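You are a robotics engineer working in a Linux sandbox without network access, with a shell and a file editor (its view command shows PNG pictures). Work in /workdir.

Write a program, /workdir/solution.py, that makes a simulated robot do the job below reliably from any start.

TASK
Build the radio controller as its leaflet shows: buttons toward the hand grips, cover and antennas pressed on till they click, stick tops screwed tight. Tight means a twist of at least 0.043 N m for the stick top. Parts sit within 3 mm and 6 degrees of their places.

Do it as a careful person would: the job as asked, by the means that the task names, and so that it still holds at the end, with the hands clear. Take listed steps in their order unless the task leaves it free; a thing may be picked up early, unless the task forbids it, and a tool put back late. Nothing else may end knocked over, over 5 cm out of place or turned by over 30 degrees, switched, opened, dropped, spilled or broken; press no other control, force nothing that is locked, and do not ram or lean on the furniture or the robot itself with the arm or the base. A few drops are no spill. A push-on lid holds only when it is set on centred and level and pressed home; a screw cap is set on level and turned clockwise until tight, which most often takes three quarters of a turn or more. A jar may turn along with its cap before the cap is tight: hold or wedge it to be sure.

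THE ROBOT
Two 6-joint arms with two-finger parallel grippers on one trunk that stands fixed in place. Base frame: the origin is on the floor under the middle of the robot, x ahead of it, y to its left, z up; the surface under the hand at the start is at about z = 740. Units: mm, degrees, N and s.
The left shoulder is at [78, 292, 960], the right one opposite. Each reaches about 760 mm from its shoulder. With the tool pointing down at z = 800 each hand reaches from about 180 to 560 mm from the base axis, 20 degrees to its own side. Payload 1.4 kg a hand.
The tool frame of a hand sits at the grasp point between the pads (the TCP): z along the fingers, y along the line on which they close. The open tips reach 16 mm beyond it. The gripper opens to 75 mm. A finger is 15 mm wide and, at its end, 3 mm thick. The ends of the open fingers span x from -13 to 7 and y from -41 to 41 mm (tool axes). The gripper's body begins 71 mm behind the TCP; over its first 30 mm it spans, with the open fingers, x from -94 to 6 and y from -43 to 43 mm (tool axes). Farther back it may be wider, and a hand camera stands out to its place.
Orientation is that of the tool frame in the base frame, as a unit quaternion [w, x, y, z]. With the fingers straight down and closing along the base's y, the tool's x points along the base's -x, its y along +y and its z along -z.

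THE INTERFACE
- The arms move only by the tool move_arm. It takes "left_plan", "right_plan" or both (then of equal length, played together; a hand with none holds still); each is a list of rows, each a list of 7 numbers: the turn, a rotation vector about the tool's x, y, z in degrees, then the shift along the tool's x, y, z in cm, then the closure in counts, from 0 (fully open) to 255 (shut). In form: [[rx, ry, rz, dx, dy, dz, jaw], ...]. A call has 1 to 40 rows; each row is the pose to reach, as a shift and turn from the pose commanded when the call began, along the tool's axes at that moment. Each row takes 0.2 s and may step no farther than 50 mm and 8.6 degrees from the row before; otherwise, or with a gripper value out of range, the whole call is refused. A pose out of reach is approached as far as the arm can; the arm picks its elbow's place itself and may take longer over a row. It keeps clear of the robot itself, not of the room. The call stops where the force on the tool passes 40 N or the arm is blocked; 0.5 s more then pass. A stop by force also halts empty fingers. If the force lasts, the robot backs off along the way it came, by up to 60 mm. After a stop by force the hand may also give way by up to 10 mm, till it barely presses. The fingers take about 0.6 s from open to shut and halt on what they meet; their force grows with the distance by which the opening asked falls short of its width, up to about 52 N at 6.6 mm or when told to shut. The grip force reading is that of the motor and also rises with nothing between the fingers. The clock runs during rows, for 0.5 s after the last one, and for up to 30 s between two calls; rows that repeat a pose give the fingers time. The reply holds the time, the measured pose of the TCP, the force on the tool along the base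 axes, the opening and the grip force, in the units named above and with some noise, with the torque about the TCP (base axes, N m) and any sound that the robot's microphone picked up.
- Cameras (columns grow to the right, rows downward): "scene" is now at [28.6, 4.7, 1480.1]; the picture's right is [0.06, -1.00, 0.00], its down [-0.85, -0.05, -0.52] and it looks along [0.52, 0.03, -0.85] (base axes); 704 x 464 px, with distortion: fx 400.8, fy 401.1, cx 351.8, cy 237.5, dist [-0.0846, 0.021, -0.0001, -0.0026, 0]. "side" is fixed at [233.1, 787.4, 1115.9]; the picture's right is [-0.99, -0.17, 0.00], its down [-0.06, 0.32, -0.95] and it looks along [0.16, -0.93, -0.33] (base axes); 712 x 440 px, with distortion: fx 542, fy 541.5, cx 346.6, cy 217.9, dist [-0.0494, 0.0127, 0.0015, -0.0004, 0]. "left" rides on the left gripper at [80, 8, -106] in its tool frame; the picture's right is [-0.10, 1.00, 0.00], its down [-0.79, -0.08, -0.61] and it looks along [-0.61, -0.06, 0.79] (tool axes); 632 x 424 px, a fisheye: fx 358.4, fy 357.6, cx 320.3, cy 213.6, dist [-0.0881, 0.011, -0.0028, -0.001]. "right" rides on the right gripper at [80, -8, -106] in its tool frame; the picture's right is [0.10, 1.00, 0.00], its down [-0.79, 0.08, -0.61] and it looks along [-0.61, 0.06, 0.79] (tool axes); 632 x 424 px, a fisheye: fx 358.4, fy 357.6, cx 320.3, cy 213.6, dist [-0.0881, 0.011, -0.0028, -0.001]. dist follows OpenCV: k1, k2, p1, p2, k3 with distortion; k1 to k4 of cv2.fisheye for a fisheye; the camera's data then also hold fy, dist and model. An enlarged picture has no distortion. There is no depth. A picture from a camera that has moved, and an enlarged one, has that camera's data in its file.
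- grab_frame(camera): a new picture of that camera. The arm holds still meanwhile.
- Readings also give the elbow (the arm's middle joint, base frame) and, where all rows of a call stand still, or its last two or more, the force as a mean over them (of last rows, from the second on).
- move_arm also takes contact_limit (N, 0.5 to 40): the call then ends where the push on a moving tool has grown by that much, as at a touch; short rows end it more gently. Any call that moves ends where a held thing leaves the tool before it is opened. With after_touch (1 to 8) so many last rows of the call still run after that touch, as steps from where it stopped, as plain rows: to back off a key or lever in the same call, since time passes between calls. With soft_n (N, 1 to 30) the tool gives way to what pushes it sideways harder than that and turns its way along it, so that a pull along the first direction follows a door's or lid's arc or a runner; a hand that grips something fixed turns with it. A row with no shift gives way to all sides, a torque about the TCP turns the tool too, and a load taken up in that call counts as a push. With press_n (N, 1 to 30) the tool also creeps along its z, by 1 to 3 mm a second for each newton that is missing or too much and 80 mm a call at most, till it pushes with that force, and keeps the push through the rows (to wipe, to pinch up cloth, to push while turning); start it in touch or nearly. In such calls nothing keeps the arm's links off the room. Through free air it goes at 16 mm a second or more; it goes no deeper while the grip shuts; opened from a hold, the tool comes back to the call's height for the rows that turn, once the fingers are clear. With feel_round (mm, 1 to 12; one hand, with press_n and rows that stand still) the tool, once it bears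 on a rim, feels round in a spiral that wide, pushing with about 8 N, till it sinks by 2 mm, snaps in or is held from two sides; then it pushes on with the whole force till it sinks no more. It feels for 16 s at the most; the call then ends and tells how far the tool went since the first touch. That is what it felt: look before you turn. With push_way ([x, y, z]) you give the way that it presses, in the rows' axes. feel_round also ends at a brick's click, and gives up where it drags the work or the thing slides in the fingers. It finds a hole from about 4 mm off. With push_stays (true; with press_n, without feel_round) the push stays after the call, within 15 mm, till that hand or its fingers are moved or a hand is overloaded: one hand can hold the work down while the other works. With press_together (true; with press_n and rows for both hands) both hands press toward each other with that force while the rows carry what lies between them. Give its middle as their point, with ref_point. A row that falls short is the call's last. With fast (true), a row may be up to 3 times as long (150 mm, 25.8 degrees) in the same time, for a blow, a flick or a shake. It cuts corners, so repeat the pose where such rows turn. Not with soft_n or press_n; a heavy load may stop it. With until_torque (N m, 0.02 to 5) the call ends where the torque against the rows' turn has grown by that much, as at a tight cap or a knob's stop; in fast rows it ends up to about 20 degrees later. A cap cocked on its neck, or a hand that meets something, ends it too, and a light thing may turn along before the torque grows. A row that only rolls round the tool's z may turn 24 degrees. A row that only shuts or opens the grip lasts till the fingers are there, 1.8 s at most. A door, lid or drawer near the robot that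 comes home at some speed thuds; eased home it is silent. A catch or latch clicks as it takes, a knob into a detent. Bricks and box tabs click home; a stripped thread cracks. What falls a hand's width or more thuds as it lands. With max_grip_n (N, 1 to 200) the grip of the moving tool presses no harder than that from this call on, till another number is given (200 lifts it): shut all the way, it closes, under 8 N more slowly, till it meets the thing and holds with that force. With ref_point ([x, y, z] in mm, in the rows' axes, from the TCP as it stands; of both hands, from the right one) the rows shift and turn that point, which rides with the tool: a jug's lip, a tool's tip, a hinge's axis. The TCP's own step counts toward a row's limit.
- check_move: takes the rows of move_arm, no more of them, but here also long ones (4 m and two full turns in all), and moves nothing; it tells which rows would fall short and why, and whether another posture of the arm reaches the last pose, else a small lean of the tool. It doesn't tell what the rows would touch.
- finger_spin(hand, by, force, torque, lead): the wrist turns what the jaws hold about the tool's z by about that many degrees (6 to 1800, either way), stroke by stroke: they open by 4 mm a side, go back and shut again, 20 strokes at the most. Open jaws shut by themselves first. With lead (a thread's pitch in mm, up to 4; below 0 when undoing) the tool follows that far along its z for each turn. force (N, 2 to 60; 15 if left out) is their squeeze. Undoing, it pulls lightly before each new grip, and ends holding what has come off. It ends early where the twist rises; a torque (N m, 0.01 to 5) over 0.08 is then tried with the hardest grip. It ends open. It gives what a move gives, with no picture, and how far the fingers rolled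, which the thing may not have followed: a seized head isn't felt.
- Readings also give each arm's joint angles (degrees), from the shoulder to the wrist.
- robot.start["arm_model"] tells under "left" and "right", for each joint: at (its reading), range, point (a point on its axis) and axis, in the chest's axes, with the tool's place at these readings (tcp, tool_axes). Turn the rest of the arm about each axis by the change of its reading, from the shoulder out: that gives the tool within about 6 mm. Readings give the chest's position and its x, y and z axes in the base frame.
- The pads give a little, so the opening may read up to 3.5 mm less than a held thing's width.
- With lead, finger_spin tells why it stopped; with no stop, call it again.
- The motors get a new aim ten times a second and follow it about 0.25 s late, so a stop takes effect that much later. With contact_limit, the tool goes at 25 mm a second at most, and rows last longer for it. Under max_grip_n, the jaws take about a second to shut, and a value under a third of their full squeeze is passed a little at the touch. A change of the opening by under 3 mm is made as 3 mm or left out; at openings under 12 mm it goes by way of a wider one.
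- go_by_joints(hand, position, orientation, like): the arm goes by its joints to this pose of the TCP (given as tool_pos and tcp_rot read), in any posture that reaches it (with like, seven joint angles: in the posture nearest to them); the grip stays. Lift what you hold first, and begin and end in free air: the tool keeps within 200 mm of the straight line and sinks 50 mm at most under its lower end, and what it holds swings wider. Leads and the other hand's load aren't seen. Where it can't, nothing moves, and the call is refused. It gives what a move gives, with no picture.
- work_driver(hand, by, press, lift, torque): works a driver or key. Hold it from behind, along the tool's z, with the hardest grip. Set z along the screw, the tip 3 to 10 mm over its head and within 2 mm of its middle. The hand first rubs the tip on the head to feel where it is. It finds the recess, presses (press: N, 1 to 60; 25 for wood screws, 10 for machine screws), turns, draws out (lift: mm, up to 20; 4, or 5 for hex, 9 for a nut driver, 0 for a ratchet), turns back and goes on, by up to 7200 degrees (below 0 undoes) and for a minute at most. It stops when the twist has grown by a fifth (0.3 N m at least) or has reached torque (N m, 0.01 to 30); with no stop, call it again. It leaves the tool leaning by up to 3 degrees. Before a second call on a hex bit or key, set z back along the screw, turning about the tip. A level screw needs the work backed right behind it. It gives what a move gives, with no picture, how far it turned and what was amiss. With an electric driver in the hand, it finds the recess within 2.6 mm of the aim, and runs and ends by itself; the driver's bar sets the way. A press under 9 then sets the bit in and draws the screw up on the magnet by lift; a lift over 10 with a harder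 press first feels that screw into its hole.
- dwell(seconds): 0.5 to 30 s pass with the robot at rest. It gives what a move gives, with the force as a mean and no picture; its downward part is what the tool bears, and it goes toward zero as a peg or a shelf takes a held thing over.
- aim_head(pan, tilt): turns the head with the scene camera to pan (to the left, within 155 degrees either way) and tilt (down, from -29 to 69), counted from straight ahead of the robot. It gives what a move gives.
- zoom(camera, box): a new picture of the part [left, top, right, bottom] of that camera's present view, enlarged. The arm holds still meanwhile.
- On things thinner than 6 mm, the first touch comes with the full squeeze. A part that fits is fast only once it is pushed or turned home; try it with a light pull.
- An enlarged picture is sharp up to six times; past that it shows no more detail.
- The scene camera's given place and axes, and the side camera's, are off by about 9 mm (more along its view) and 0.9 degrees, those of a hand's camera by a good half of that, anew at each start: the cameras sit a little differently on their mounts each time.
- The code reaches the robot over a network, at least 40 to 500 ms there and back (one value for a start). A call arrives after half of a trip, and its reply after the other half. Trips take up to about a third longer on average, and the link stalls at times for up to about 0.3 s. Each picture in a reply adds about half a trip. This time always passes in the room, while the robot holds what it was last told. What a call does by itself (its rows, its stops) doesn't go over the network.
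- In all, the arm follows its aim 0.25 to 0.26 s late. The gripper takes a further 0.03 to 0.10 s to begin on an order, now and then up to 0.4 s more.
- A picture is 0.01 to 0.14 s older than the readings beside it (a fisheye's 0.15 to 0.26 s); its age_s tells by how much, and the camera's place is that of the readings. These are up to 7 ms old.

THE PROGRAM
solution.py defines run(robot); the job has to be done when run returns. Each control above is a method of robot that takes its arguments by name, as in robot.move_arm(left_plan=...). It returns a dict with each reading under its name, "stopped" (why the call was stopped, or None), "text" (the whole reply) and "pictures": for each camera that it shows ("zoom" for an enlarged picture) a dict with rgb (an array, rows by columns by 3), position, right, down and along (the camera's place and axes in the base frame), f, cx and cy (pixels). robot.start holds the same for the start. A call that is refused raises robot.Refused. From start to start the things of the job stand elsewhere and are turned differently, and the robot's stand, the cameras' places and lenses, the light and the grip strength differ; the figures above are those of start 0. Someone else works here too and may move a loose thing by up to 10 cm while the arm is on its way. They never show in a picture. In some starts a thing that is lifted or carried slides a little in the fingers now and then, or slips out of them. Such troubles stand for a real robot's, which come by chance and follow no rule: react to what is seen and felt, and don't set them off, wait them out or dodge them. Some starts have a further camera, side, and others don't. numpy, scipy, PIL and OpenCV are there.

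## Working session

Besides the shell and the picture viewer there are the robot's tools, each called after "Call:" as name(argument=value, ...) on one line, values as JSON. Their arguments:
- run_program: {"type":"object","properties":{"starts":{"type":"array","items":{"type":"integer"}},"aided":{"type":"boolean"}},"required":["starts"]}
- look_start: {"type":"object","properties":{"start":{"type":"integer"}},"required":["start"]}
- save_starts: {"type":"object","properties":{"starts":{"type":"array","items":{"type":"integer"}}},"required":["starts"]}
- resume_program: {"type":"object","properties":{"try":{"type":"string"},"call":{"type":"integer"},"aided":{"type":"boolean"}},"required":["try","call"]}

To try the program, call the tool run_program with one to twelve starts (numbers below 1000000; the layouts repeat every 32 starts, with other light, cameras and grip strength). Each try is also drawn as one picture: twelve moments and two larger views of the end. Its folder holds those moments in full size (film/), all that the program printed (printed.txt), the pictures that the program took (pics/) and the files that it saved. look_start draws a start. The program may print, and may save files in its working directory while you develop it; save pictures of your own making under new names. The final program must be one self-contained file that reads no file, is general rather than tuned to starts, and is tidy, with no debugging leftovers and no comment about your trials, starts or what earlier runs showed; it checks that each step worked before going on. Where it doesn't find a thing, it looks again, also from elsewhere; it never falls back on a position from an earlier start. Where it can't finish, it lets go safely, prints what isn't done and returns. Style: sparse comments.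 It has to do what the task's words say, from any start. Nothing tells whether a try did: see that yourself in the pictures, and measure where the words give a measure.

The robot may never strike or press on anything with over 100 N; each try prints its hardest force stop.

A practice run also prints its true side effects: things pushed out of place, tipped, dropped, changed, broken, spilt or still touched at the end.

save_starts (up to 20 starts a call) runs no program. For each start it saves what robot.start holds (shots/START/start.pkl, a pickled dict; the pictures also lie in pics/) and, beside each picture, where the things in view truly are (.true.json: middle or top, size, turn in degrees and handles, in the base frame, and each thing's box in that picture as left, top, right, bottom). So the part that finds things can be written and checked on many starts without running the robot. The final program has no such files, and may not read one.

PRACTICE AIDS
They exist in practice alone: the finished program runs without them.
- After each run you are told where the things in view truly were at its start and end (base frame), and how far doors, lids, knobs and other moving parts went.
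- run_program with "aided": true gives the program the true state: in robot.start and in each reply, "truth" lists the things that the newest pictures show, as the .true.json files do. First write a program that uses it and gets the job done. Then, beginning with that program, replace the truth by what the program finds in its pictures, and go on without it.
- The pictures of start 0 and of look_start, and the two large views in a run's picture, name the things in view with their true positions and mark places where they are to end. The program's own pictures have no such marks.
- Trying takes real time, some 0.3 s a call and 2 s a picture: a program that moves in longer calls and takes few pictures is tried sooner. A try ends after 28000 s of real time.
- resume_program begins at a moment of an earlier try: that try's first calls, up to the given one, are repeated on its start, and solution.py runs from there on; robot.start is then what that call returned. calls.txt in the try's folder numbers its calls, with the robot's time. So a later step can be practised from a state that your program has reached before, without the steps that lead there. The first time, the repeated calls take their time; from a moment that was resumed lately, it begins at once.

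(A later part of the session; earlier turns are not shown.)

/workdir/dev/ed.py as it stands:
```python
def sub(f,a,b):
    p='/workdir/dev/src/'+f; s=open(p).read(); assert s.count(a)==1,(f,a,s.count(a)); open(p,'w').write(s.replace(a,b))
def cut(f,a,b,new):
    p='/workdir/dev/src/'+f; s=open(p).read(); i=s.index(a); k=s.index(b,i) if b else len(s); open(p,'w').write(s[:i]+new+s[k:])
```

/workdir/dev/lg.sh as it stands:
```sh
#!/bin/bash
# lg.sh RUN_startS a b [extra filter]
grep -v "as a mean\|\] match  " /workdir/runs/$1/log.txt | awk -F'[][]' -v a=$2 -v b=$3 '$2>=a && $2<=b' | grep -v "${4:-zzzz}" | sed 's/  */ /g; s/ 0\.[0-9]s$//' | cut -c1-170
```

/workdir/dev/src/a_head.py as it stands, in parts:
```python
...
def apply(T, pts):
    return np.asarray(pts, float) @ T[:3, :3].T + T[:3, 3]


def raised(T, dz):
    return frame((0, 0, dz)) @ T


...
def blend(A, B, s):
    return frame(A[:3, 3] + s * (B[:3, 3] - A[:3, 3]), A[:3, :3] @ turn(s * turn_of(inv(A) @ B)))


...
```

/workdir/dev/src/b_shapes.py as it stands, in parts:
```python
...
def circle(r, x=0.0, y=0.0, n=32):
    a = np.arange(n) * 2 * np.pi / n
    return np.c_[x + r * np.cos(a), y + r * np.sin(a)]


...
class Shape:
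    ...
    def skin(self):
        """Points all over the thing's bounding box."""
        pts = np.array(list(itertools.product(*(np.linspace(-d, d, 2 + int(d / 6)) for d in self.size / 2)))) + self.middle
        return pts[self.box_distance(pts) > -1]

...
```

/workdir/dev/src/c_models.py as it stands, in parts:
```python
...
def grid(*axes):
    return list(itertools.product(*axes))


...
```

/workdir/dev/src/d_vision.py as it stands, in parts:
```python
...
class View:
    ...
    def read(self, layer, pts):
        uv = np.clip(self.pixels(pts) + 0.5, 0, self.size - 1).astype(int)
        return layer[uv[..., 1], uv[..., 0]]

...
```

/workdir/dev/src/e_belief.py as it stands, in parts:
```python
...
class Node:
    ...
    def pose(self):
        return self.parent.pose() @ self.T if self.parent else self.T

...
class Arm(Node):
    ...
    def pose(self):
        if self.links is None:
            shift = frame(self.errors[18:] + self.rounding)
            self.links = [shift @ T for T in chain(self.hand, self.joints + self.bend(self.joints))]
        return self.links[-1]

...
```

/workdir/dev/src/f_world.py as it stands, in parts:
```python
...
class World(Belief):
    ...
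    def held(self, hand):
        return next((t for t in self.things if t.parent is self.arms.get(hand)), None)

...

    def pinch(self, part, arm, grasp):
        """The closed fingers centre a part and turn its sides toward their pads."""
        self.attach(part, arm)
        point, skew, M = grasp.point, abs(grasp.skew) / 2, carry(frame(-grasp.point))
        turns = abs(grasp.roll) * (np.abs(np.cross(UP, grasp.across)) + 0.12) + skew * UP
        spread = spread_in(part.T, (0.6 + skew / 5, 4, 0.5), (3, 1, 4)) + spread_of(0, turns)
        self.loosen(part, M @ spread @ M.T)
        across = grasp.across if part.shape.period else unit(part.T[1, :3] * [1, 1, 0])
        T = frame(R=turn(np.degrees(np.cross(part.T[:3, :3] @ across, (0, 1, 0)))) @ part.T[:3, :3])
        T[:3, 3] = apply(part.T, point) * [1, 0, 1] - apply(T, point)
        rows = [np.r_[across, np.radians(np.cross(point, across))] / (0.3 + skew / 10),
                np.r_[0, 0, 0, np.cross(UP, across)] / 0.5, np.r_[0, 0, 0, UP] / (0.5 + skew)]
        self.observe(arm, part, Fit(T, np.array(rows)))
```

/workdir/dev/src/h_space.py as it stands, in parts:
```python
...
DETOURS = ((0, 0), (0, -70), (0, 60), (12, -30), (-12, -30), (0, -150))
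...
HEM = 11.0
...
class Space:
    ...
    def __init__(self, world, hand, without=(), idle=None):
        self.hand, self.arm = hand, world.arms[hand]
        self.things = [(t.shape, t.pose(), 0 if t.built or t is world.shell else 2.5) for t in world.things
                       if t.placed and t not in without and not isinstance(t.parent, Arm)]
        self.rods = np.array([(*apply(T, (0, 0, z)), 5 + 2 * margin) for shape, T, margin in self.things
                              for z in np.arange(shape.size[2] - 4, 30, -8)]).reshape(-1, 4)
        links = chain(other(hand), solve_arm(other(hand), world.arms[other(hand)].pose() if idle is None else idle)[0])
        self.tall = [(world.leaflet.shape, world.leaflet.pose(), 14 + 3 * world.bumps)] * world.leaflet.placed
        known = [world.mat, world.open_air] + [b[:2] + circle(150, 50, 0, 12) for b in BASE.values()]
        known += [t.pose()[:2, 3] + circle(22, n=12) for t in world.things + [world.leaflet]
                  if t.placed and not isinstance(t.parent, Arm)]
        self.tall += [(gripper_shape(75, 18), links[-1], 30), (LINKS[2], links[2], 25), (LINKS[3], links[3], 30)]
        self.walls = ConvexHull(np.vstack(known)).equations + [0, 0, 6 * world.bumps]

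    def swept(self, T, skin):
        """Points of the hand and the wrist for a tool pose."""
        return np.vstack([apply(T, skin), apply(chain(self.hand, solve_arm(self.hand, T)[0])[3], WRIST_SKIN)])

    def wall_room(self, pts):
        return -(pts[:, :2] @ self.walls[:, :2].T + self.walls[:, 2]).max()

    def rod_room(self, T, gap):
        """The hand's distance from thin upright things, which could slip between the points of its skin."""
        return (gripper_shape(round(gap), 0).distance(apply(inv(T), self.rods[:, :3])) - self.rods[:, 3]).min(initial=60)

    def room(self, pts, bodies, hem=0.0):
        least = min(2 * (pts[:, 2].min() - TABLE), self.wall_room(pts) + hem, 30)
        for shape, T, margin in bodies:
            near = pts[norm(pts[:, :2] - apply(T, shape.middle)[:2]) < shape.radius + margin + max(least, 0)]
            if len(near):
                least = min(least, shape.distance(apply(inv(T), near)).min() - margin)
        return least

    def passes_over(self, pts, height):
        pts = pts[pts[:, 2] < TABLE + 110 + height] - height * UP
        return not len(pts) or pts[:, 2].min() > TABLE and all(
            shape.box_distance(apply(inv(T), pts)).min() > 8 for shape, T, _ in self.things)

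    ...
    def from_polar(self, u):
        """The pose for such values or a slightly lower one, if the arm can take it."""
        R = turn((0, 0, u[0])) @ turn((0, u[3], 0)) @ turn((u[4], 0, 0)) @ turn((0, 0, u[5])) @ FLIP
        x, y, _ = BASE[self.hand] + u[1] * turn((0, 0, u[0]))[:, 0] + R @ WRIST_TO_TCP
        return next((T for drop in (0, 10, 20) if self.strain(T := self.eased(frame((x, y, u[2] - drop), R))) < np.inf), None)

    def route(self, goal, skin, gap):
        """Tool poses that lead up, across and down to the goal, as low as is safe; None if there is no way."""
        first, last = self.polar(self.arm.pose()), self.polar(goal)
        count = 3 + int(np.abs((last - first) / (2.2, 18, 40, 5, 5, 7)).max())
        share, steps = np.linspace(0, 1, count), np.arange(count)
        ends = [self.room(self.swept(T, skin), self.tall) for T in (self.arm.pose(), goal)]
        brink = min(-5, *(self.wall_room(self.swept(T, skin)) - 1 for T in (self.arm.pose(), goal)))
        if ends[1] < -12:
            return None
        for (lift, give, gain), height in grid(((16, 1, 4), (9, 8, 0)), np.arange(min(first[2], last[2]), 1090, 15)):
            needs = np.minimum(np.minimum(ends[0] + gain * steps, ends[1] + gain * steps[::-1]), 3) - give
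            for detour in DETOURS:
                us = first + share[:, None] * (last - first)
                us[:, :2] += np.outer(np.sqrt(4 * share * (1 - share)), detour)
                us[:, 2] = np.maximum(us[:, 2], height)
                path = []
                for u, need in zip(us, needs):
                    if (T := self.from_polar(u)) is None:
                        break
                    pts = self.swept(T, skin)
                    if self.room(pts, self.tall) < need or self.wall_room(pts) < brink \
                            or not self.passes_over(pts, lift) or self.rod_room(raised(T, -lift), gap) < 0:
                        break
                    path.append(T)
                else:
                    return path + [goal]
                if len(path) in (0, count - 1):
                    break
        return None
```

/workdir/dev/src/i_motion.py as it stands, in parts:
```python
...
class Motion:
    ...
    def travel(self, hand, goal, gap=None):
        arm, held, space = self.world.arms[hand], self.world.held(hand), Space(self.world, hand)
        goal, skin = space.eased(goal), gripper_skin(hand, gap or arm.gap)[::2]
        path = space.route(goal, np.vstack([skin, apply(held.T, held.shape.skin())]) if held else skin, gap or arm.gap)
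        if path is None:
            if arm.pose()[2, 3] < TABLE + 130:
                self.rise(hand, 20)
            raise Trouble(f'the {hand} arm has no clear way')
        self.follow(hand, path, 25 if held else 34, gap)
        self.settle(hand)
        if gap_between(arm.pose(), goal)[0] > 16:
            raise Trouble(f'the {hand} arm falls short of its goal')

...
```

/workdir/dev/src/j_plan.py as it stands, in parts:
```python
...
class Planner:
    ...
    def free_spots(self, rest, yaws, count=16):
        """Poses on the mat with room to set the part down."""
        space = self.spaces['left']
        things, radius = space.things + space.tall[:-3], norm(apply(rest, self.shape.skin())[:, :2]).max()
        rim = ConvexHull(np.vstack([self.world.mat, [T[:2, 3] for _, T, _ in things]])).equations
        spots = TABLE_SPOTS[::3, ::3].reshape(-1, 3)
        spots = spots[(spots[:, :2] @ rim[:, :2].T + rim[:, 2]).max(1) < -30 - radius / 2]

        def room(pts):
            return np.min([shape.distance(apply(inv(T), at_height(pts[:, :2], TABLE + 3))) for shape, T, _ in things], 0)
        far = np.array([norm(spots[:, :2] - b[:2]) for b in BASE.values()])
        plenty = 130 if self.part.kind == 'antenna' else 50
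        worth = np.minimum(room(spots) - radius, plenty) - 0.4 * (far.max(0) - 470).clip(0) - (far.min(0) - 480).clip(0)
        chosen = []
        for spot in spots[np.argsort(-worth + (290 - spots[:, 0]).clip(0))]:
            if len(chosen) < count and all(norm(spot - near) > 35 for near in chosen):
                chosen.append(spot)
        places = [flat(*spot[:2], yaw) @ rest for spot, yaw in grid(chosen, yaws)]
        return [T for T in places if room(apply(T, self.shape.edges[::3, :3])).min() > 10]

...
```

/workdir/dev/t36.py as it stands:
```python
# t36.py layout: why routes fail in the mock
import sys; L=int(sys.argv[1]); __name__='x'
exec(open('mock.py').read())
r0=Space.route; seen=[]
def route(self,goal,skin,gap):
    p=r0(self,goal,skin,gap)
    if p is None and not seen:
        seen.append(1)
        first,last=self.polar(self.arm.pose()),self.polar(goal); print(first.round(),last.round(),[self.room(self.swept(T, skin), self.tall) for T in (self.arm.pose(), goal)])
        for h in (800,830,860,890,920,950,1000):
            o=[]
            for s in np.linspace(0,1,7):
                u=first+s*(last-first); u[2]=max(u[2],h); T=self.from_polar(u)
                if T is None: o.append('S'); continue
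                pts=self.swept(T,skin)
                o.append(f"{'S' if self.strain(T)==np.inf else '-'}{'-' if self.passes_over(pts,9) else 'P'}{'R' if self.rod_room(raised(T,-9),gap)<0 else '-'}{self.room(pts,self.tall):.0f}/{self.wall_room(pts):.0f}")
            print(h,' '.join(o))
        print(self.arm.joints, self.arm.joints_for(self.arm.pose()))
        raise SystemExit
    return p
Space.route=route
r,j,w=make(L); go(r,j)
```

```bash
cd /workdir/dev; python3 - <<'E'
from ed import *
cut('h_space.py',"    def route",None,'''    def curve(self, first, last, detour, height):
        """Closely spaced polar values along a bent path at a height."""
        angles = np.linspace(0, np.pi, 40)
        us = first + np.outer((1 - np.cos(angles)) / 2, last - first) + np.outer(np.sin(angles), (*detour, 0, 0, 0, 0))
        us[:, 2] = np.maximum(us[:, 2], height)
        marks = np.r_[0, np.cumsum(np.abs(np.diff(us, axis=0) / (1.8, 16, 40, 5, 5, 7)).max(1) + 1e-6)]
        return np.transpose([np.interp(np.linspace(0, marks[-1], 3 + int(marks[-1])), marks, values) for values in us.T])

    def climbs(self, low, high, skin):
        """Whether the way between a pose and one that may not be right above it is as free as the lower one."""
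        rooms = [self.room(self.swept(blend(low, high, s), skin), self.things) for s in np.linspace(0, 0.8, 5)]
        return min(rooms) > min(rooms[0], 5) - 2.5

    def route(self, goal, skin, gap, laden):
        """Tool poses that lead up, across and down to the goal, as low as is safe and with a load over the mat."""
        ends = self.arm.pose(), goal
        (first, last), rooms = map(self.polar, ends), [self.room(self.swept(T, skin), self.tall) for T in ends]
        brink = min(-5, *(self.wall_room(self.swept(T, skin)) - 1 for T in ends))
        inland = min(70, *(self.inland(T[:2, 3]) - 8 for T in ends)) if laden else -np.inf
        rules = dict.fromkeys([(16, 1, 4, inland), (9, 8, 0, inland), (9, 8, 0, -np.inf)] * int(rooms[1] > -HEM - 2))
        for (lift, give, gain, inland), height in grid(rules, np.arange(min(first[2], last[2]), 1090, 15)):
            for detour in DETOURS:
                us, path = self.curve(first, last, detour, height), []
                for k, u in enumerate(us):
                    if (T := self.from_polar(u)) is None or self.inland(T[:2, 3]) < inland:
                        break
                    pts, need = self.swept(T, skin), min(rooms[0] + gain * k, rooms[1] + gain * (len(us) - 1 - k), 3) - give
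                    if self.room(pts, self.tall) < need or self.wall_room(pts) < brink \\
                            or not self.passes_over(pts, lift) or self.rod_room(raised(T, -lift), gap) < 0:
                        break
                    path.append(T)
                if len(path) == len(us) and self.climbs(ends[0], path[0], skin) and self.climbs(goal, path[-1], skin):
                    return path + [goal]
                if not 0 < len(path) < len(us) - 1:
                    break
        return None
''')
sub('h_space.py',"        self.hand, self.arm = hand, world.arms[hand]\n","        self.hand, self.arm, self.inland = hand, world.arms[hand], world.inland\n")
sub('f_world.py',"    def pinch(",'''    def inland(self, pts):
        """How far points lie within the part of the table that is known."""
        rim = ConvexHull(np.vstack([self.mat] + [t.pose()[:2, 3] + circle(20, n=8) for t in self.things
                                                 if t.placed and t.parent is self.room])).equations
        return -(pts @ rim[:, :2].T + rim[:, 2]).max(-1)

    def pinch(''')
sub('h_space.py',"or self.inland(T[:2, 3]) < inland:","or laden and self.inland(T[:2, 3]) < inland:")
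sub('i_motion.py',"""        path = space.route(goal, np.vstack([skin, apply(held.T, held.shape.skin())]) if held else skin, gap or arm.gap)
        if path is None:""","""        skin = np.vstack([skin, apply(held.T, held.shape.skin())]) if held else skin
        if (path := space.route(goal, skin, gap or arm.gap, bool(held))) is None:""")
sub('j_plan.py',"""        rim = ConvexHull(np.vstack([self.world.mat, [T[:2, 3] for _, T, _ in things]])).equations
""","")
sub('j_plan.py',"spots = spots[(spots[:, :2] @ rim[:, :2].T + rim[:, 2]).max(1) < -30 - radius / 2]","spots = spots[self.world.inland(spots[:, :2]) > 30 + radius / 2]")
sub('j_plan.py',"""        for spot in spots[np.argsort(-worth + (290 - spots[:, 0]).clip(0))]:""","""        worth -= (290 - spots[:, 0]).clip(0) + 0.4 * (80 - self.world.inland(spots[:, :2])).clip(0)
        for spot in spots[np.argsort(-worth)]:""")
sub('j_plan.py',"""        chosen = []
        worth -=""","""        worth -=""")
sub('j_plan.py',"""        for spot in spots[np.argsort(-worth)]:""","""        chosen = []
        for spot in spots[np.argsort(-worth)]:""")
s=open('t36.py').read().replace("def route(self,goal,skin,gap):","def route(self,goal,skin,gap,l):").replace("skin,gap)\n    if p","skin,gap,l)\n    if p"); open('t36.py','w').write(s)
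E
./lg.sh 022_start4 538 590 "track\|scan\|route"; python3 tr.py 022_start4 538 590 a | cut -c1-110; echo; ./lg.sh 022_start6 406 450 "route"
```

```text
[538] any_pose antenna [413.02 -17.38 755. ] e0.82 c0.94 seen1.00
[539] any_pose antenna [509.02 -11.53 755. ] e0.13 c0.44 seen1.00
[540] any_pose antenna [621.35 187.83 755. ] e0.73 c0.79 seen0.43
[540] find_fallen right antenna True [458.74 -14.58 747.2 ] yaw -95.5 lean 88.4 2.8s
[540] plan antenna 3.8 4.5s
[540] PLAN take antenna right 54 13.5 0 0 0 1.7 True
[548] before grip [-1.72 1.54 -2.17 -0.3 0.05 0.26]
[549] before grip [-1.64 0.5 0.08 0.17 -0.49 0.32]
[552] held [-1.24 0.14 -0.3 -0.47 0.37 -0.01] 11.5 0
[552] plan antenna 2.1 1.8s
[552] PLAN leave antenna True 2.136575104510937 2.136575104510937 [345.85 83.3 755.91]
[557] hover 10 [-2.18 0.44 20.44 0.26 0.56 0. ]
[559] hover 4 [ 0.59 0.35 13.15 0.15 -0.11 0. ]
[560] in [ 0.13 0.03 3.95 -0.07 -0.17 -0. ] [1.5 0.3 1.7]
[560] in [ 0.13 0.03 3.95 -0.07 -0.17 -0. ] [1.5 0.3 1.7]
[561] seen [ 0.34 0.06 3.96 0.03 -0.08 -0. ]
[563] press 8 [ 1.2 -0.8 8.3] [ 2.4 -0.38 0.24 -0.69 -0.69 0. ]
[564] NOTE move_arm ['heard: snap']
[564] press 16 [ 1.1 0.1 14.7] [ 4.77 -0.43 -2.86 -1.31 -1.15 0. ]
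[569] RESULT antenna [-0.06 -0.71 0.21 -0.31 0.04 0. ] True True True
[571] plan antenna inf 6.1s
[573] any_pose antenna [258.19 29.32 746.4 ] e0.77 c0.83 seen1.00
[574] any_pose antenna [288.97 17.26 755. ] e0.39 c1.00 seen1.00
[575] any_pose antenna [324.84 120.51 755. ] e0.15 c0.06 seen1.00
[576] any_pose antenna [381.54 187. 755. ] e0.26 c0.41 seen0.98
[576] find_fallen scene antenna False [297.6 14.81 746.97] yaw -110.2 lean 90.8 3.0s
[577] identify antenna False [297.6 14.81 746.97] yaw -110.2 lean 90.8
[578] identify antenna False [297.6 14.81 746.97] yaw -110.2 lean 90.8
[579] identify antenna False [297.6 14.81 746.97] yaw -110.2 lean 90.8
[580] identify antenna False [297.6 14.81 746.97] yaw -110.2 lean 90.8
[582] any_pose antenna [258.19 29.32 746.4 ] e0.80 c0.86 seen0.90
[583] any_pose antenna [290.9 19.97 755. ] e0.60 c1.00 seen0.55
[584] any_pose antenna [304.89 -26.52 755. ] e0.17 c0.18 seen0.50
[585] any_pose antenna [345.49 85.65 755. ] e0.90 c1.00 seen0.60 1.1s
[585] find_fallen right antenna True [296.86 15.62 747.01] yaw -110.6 lean 90.8 3.7s
[585] TROUBLE there is no way to get hold of the antenna by the blue stick
[587] plan antenna inf 5.6s
[589] any_pose antenna [257.92 29.46 746.57] e0.76 c0.83 seen1.00
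[590] any_pose antenna [288.81 17.39 755. ] e0.38 c1.00 seen1.00
538 zoom t=0 a [257.  27. 747.] -109.0 sz[14.0, 14.0, 84.0]; a [418. -11. 747.] -97.0 sz[14.0, 14.0, 84.0]
550 move_arm t=654 a [418.  -9. 747.] -98.0 sz[14.0, 14.0, 84.0]
551 move_arm t=655 a [257.  27. 747.] -109.0 sz[14.0, 14.0, 84.0]; a [416. -12. 766.] -98.0 sz[14.0, 14.0, 84.
553 move_arm t=662 a [342.  79. 824.] -118.0 sz[14.0, 14.0, 84.0]
554 move_arm t=663 a [257.  27. 747.] -109.0 sz[14.0, 14.0, 84.0]
556 move_arm t=665 a [347.  83. 817.] -118.0 sz[14.0, 14.0, 84.0]
558 move_arm t=667 a [345.  82. 810.] -118.0 sz[14.0, 14.0, 84.0]
559 zoom t=0 a [257.  27. 747.] -109.0 sz[14.0, 14.0, 84.0]; a [344.  82. 809.] -118.0 sz[14.0, 14.0, 84.0]
560 move_arm t=669 a [345.  82. 801.] -119.0 sz[14.0, 14.0, 84.0]
561 zoom t=0 a [257.  27. 747.] -109.0 sz[14.0, 14.0, 84.0]
562 move_arm t=671 a [345.  82. 799.] -119.0 sz[14.0, 14.0, 84.0]
564 move_arm t=674 a [345.  81. 798.] -119.0 sz[14.0, 14.0, 84.0]
565 move_arm t=676 a [257.  27. 747.] -109.0 sz[14.0, 14.0, 84.0]
567 move_arm t=678 a [345.  82. 798.] -119.0 sz[14.0, 14.0, 84.0]

[407] track cover e0.94 c1.00 seen1.02 [378.61 2.94 760.54] yaw -46.8 lean 0.1
[407] held [-1.13 0.05 0.05 -0.07 0.04 0.08] 57.1 0
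[407] plan cover 0.2
[407] PLAN leave cover True 0.17347683398348693 0.17347683398348693 [462.49 122.26 755.9 ]
[408] TROUBLE left arm: SABOTAGE cover
[412] any_pose cover [421.51 67.62 765. ] e0.95 c1.00 seen0.53 1.0s
[413] any_pose cover [410.76 33.42 755. ] e0.95 c1.00 seen0.53 1.0s
[413] find_fallen scene cover True [412.24 38.03 748.61] yaw -21.6 lean 16.9 2.1s
[413] scan scene missing [] leaflet 1.69 2.2s
[414] track shell e0.88 c1.00 seen0.92 [462.98 122.61 740. ] yaw 63.2 lean 0.0
[414] track cover e0.94 c1.00 seen0.53 [412.16 37.93 748.59] yaw -21.6 lean 16.9
[414] track battery e0.93 c1.00 seen0.75 [463.03 122.5 744.92] yaw -26.8 lean 0.0
[414] track red e0.88 c1.00 seen0.81 [442.28 81.46 744.93] yaw -116.8 lean 0.0
[414] track blue e0.91 c1.00 seen0.55 [483.64 164.1 744.81] yaw -116.9 lean 0.1
[415] track cover e0.94 c1.00 seen1.38 [411.87 37.41 747.79] yaw -21.8 lean 16.8
[415] track shell e0.78 c1.00 seen0.94 [462.96 122.59 740. ] yaw 63.2 lean 0.0
[415] track red e0.74 c1.00 seen0.76 [442.26 81.34 744.88] yaw -116.9 lean 0.0
[415] track battery e0.85 c0.80 seen0.66 [463.04 122.49 745. ] yaw -27.0 lean 0.0
[415] track blue e0.85 c1.00 seen0.40 [483.58 164.04 744.77] yaw -116.9 lean 0.1
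[415] plan cover 4.0
[415] PLAN take cover left 16 58 0 0 0 3.3 False
[418] scan left missing [] leaflet 1.69
[419] track cover e0.96 c0.98 seen1.29 [411.53 37.24 748.66] yaw -21.7 lean 16.9
[419] track shell e0.82 c1.00 seen0.74 [462.41 122.17 739.99] yaw 63.2 lean 0.0
[419] track red e0.82 c1.00 seen0.78 [441.73 80.97 744.85] yaw -116.9 lean 0.0
[419] track battery e0.91 c0.89 seen0.47 [462.54 122.11 745.01] yaw -27.0 lean 0.0
[421] track cover e0.95 c0.95 seen1.30 [411.07 37.31 748.71] yaw -21.7 lean 16.9
[421] track shell e0.89 c1.00 seen0.68 [461.78 122.12 739.99] yaw 63.2 lean 0.0
[421] track red e0.82 c1.00 seen0.71 [441.11 80.88 744.85] yaw -116.9 lean 0.1
[421] track battery e0.94 c0.89 seen0.44 [461.88 122.05 745. ] yaw -27.0 lean 0.1
[423] track cover e0.64 c0.84 seen1.29 [411.07 37.32 748.72] yaw -21.7 lean 17.0
[423] track shell e0.88 c1.00 seen0.51 [460.99 123.03 739.61] yaw 63.4 lean 0.2
[423] track red e0.77 c1.00 seen0.59 [440.64 81.83 744.27] yaw -116.7 lean 0.2
[423] track battery e0.94 c0.88 seen0.40 [461.37 123.02 744.44] yaw -26.8 lean 0.2
[423] before grip [-2. 2.67 -9.83 0.11 -0.19 -0.16]
[424] before grip [-2.84 -1.76 -8.21 0.83 0.04 0.06]
[425] before grip [ 0.64 -1.95 1.36 0.12 0.02 -0.07]
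[426] TROUBLE the fingers missed the cover
[430] scan scene missing [] leaflet 1.69
[431] track cover none [410.76 38.35 748.1 ] yaw -21.6 lean 17.0
[431] track shell e0.90 c1.00 seen0.92 [462.91 122.11 739.41] yaw 63.2 lean 0.1
[431] track red e0.89 c1.00 seen0.89 [442.17 80.82 744.22] yaw -116.9 lean 0.1
[431] track battery e0.93 c1.00 seen0.75 [463.08 121.95 744.4 ] yaw -27.0 lean 0.1
[431] track blue e0.91 c1.00 seen0.55 [483.6 163.54 744.15] yaw -117.0 lean 0.1
[431] plan cover 4.7
[431] PLAN take cover left 0 58 0 0 0 3.8 False
[434] scan left missing [] leaflet 1.69
[435] track cover none [412.14 37.5 748.15] yaw -21.8 lean 17.0
[435] track shell e0.90 c1.00 seen0.86 [462.84 123.07 739.4 ] yaw 63.3 lean 0.1
[435] track battery e0.90 c0.85 seen0.60 [463.05 122.85 744.41] yaw -26.8 lean 0.1
[435] track red e0.87 c0.99 seen0.69 [442.38 81.6 744.27] yaw -116.7 lean 0.1
[435] TROUBLE the cover is not seen where it was
[439] any_pose cover [411.74 36.16 755.16] e0.46 c1.00 seen1.02 1.3s
[439] find_fallen scene cover False [412.51 38.13 748.23] yaw -21.6 lean 16.9 1.3s
[439] scan scene missing ['cover'] leaflet 1.69 1.4s
[441] any_pose cover [411.74 36.16 755.16] e0.38 c0.90 seen0.85 1.2s
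[442] any_pose cover [416.71 62.86 755. ] e0.38 c1.00 seen0.89 1.2s
[442] find_fallen right cover False [412.51 38.13 748.23] yaw -21.6 lean 16.9 2.5s
[442] scan right missing ['cover'] leaflet 1.69 2.6s
[444] any_pose cover [411.74 36.16 755.16] e0.13 c0.61 seen1.38 1.6s
[445] any_pose cover [429.21 32.89 755. ] e0.23 c0.78 seen0.89 1.5s
[445] find_fallen left cover False [412.51 38.13 748.23] yaw -21.6 lean 16.9 3.2s
[445] scan left missing ['cover'] leaflet 1.69 3.3s
[447] any_pose cover [411.74 36.16 755.16] e0.32 c1.00 seen0.18 1.0s
[448] any_pose cover [633.25 231.75 755. ] e0.61 c1.00 seen0.55
[448] find_fallen side cover False [412.51 38.13 748.23] yaw -21.6 lean 16.9 1.8s
[448] scan side missing ['cover'] leaflet 1.69 1.9s
```

```bash
cd /workdir/dev; ls; wc -l src/*.py
```

```text
common.py
e1.py
e2.py
e3.py
e4.py
e5.py
e6.py
e7.py
ed.py
fakeworld.py
fits.pkl
fits2.pkl
jt.py
lg.sh
lib.py
log.txt
mk.sh
mock.py
mont.py
plot.py
pmodels.py
replay.py
show.py
snap.py
sol_020.py
src
t1.py
t10.py
t11.py
t12.py
t13.py
t14.py
t15.py
t16.py
t17.py
t18.py
t19.py
t2.py
t20.py
t21.py
t22.py
t23.py
t24.py
t25.py
t26.py
t27.py
t28.py
t29.py
t3.py
t30.py
t31.py
t32.py
t33.py
t34.py
t35.py
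t36.py
t37.py
t38.py
t39.py
t4.py
t40.py
t41.py
t42.py
t43.py
t5.py
t6.py
t7.py
t8.py
t9.py
tr.py
vis.py
   153 src/a_head.py
   135 src/b_shapes.py
   203 src/c_models.py
   209 src/d_vision.py
   163 src/e_belief.py
   106 src/f_world.py
   314 src/g_eyes.py
   141 src/h_space.py
   124 src/i_motion.py
   231 src/j_plan.py
   482 src/k_job.py
    48 src/x_exp.py
    38 src/x_log.py
     4 src/x_run.py
    41 src/x_sab.py
  2392 total
```

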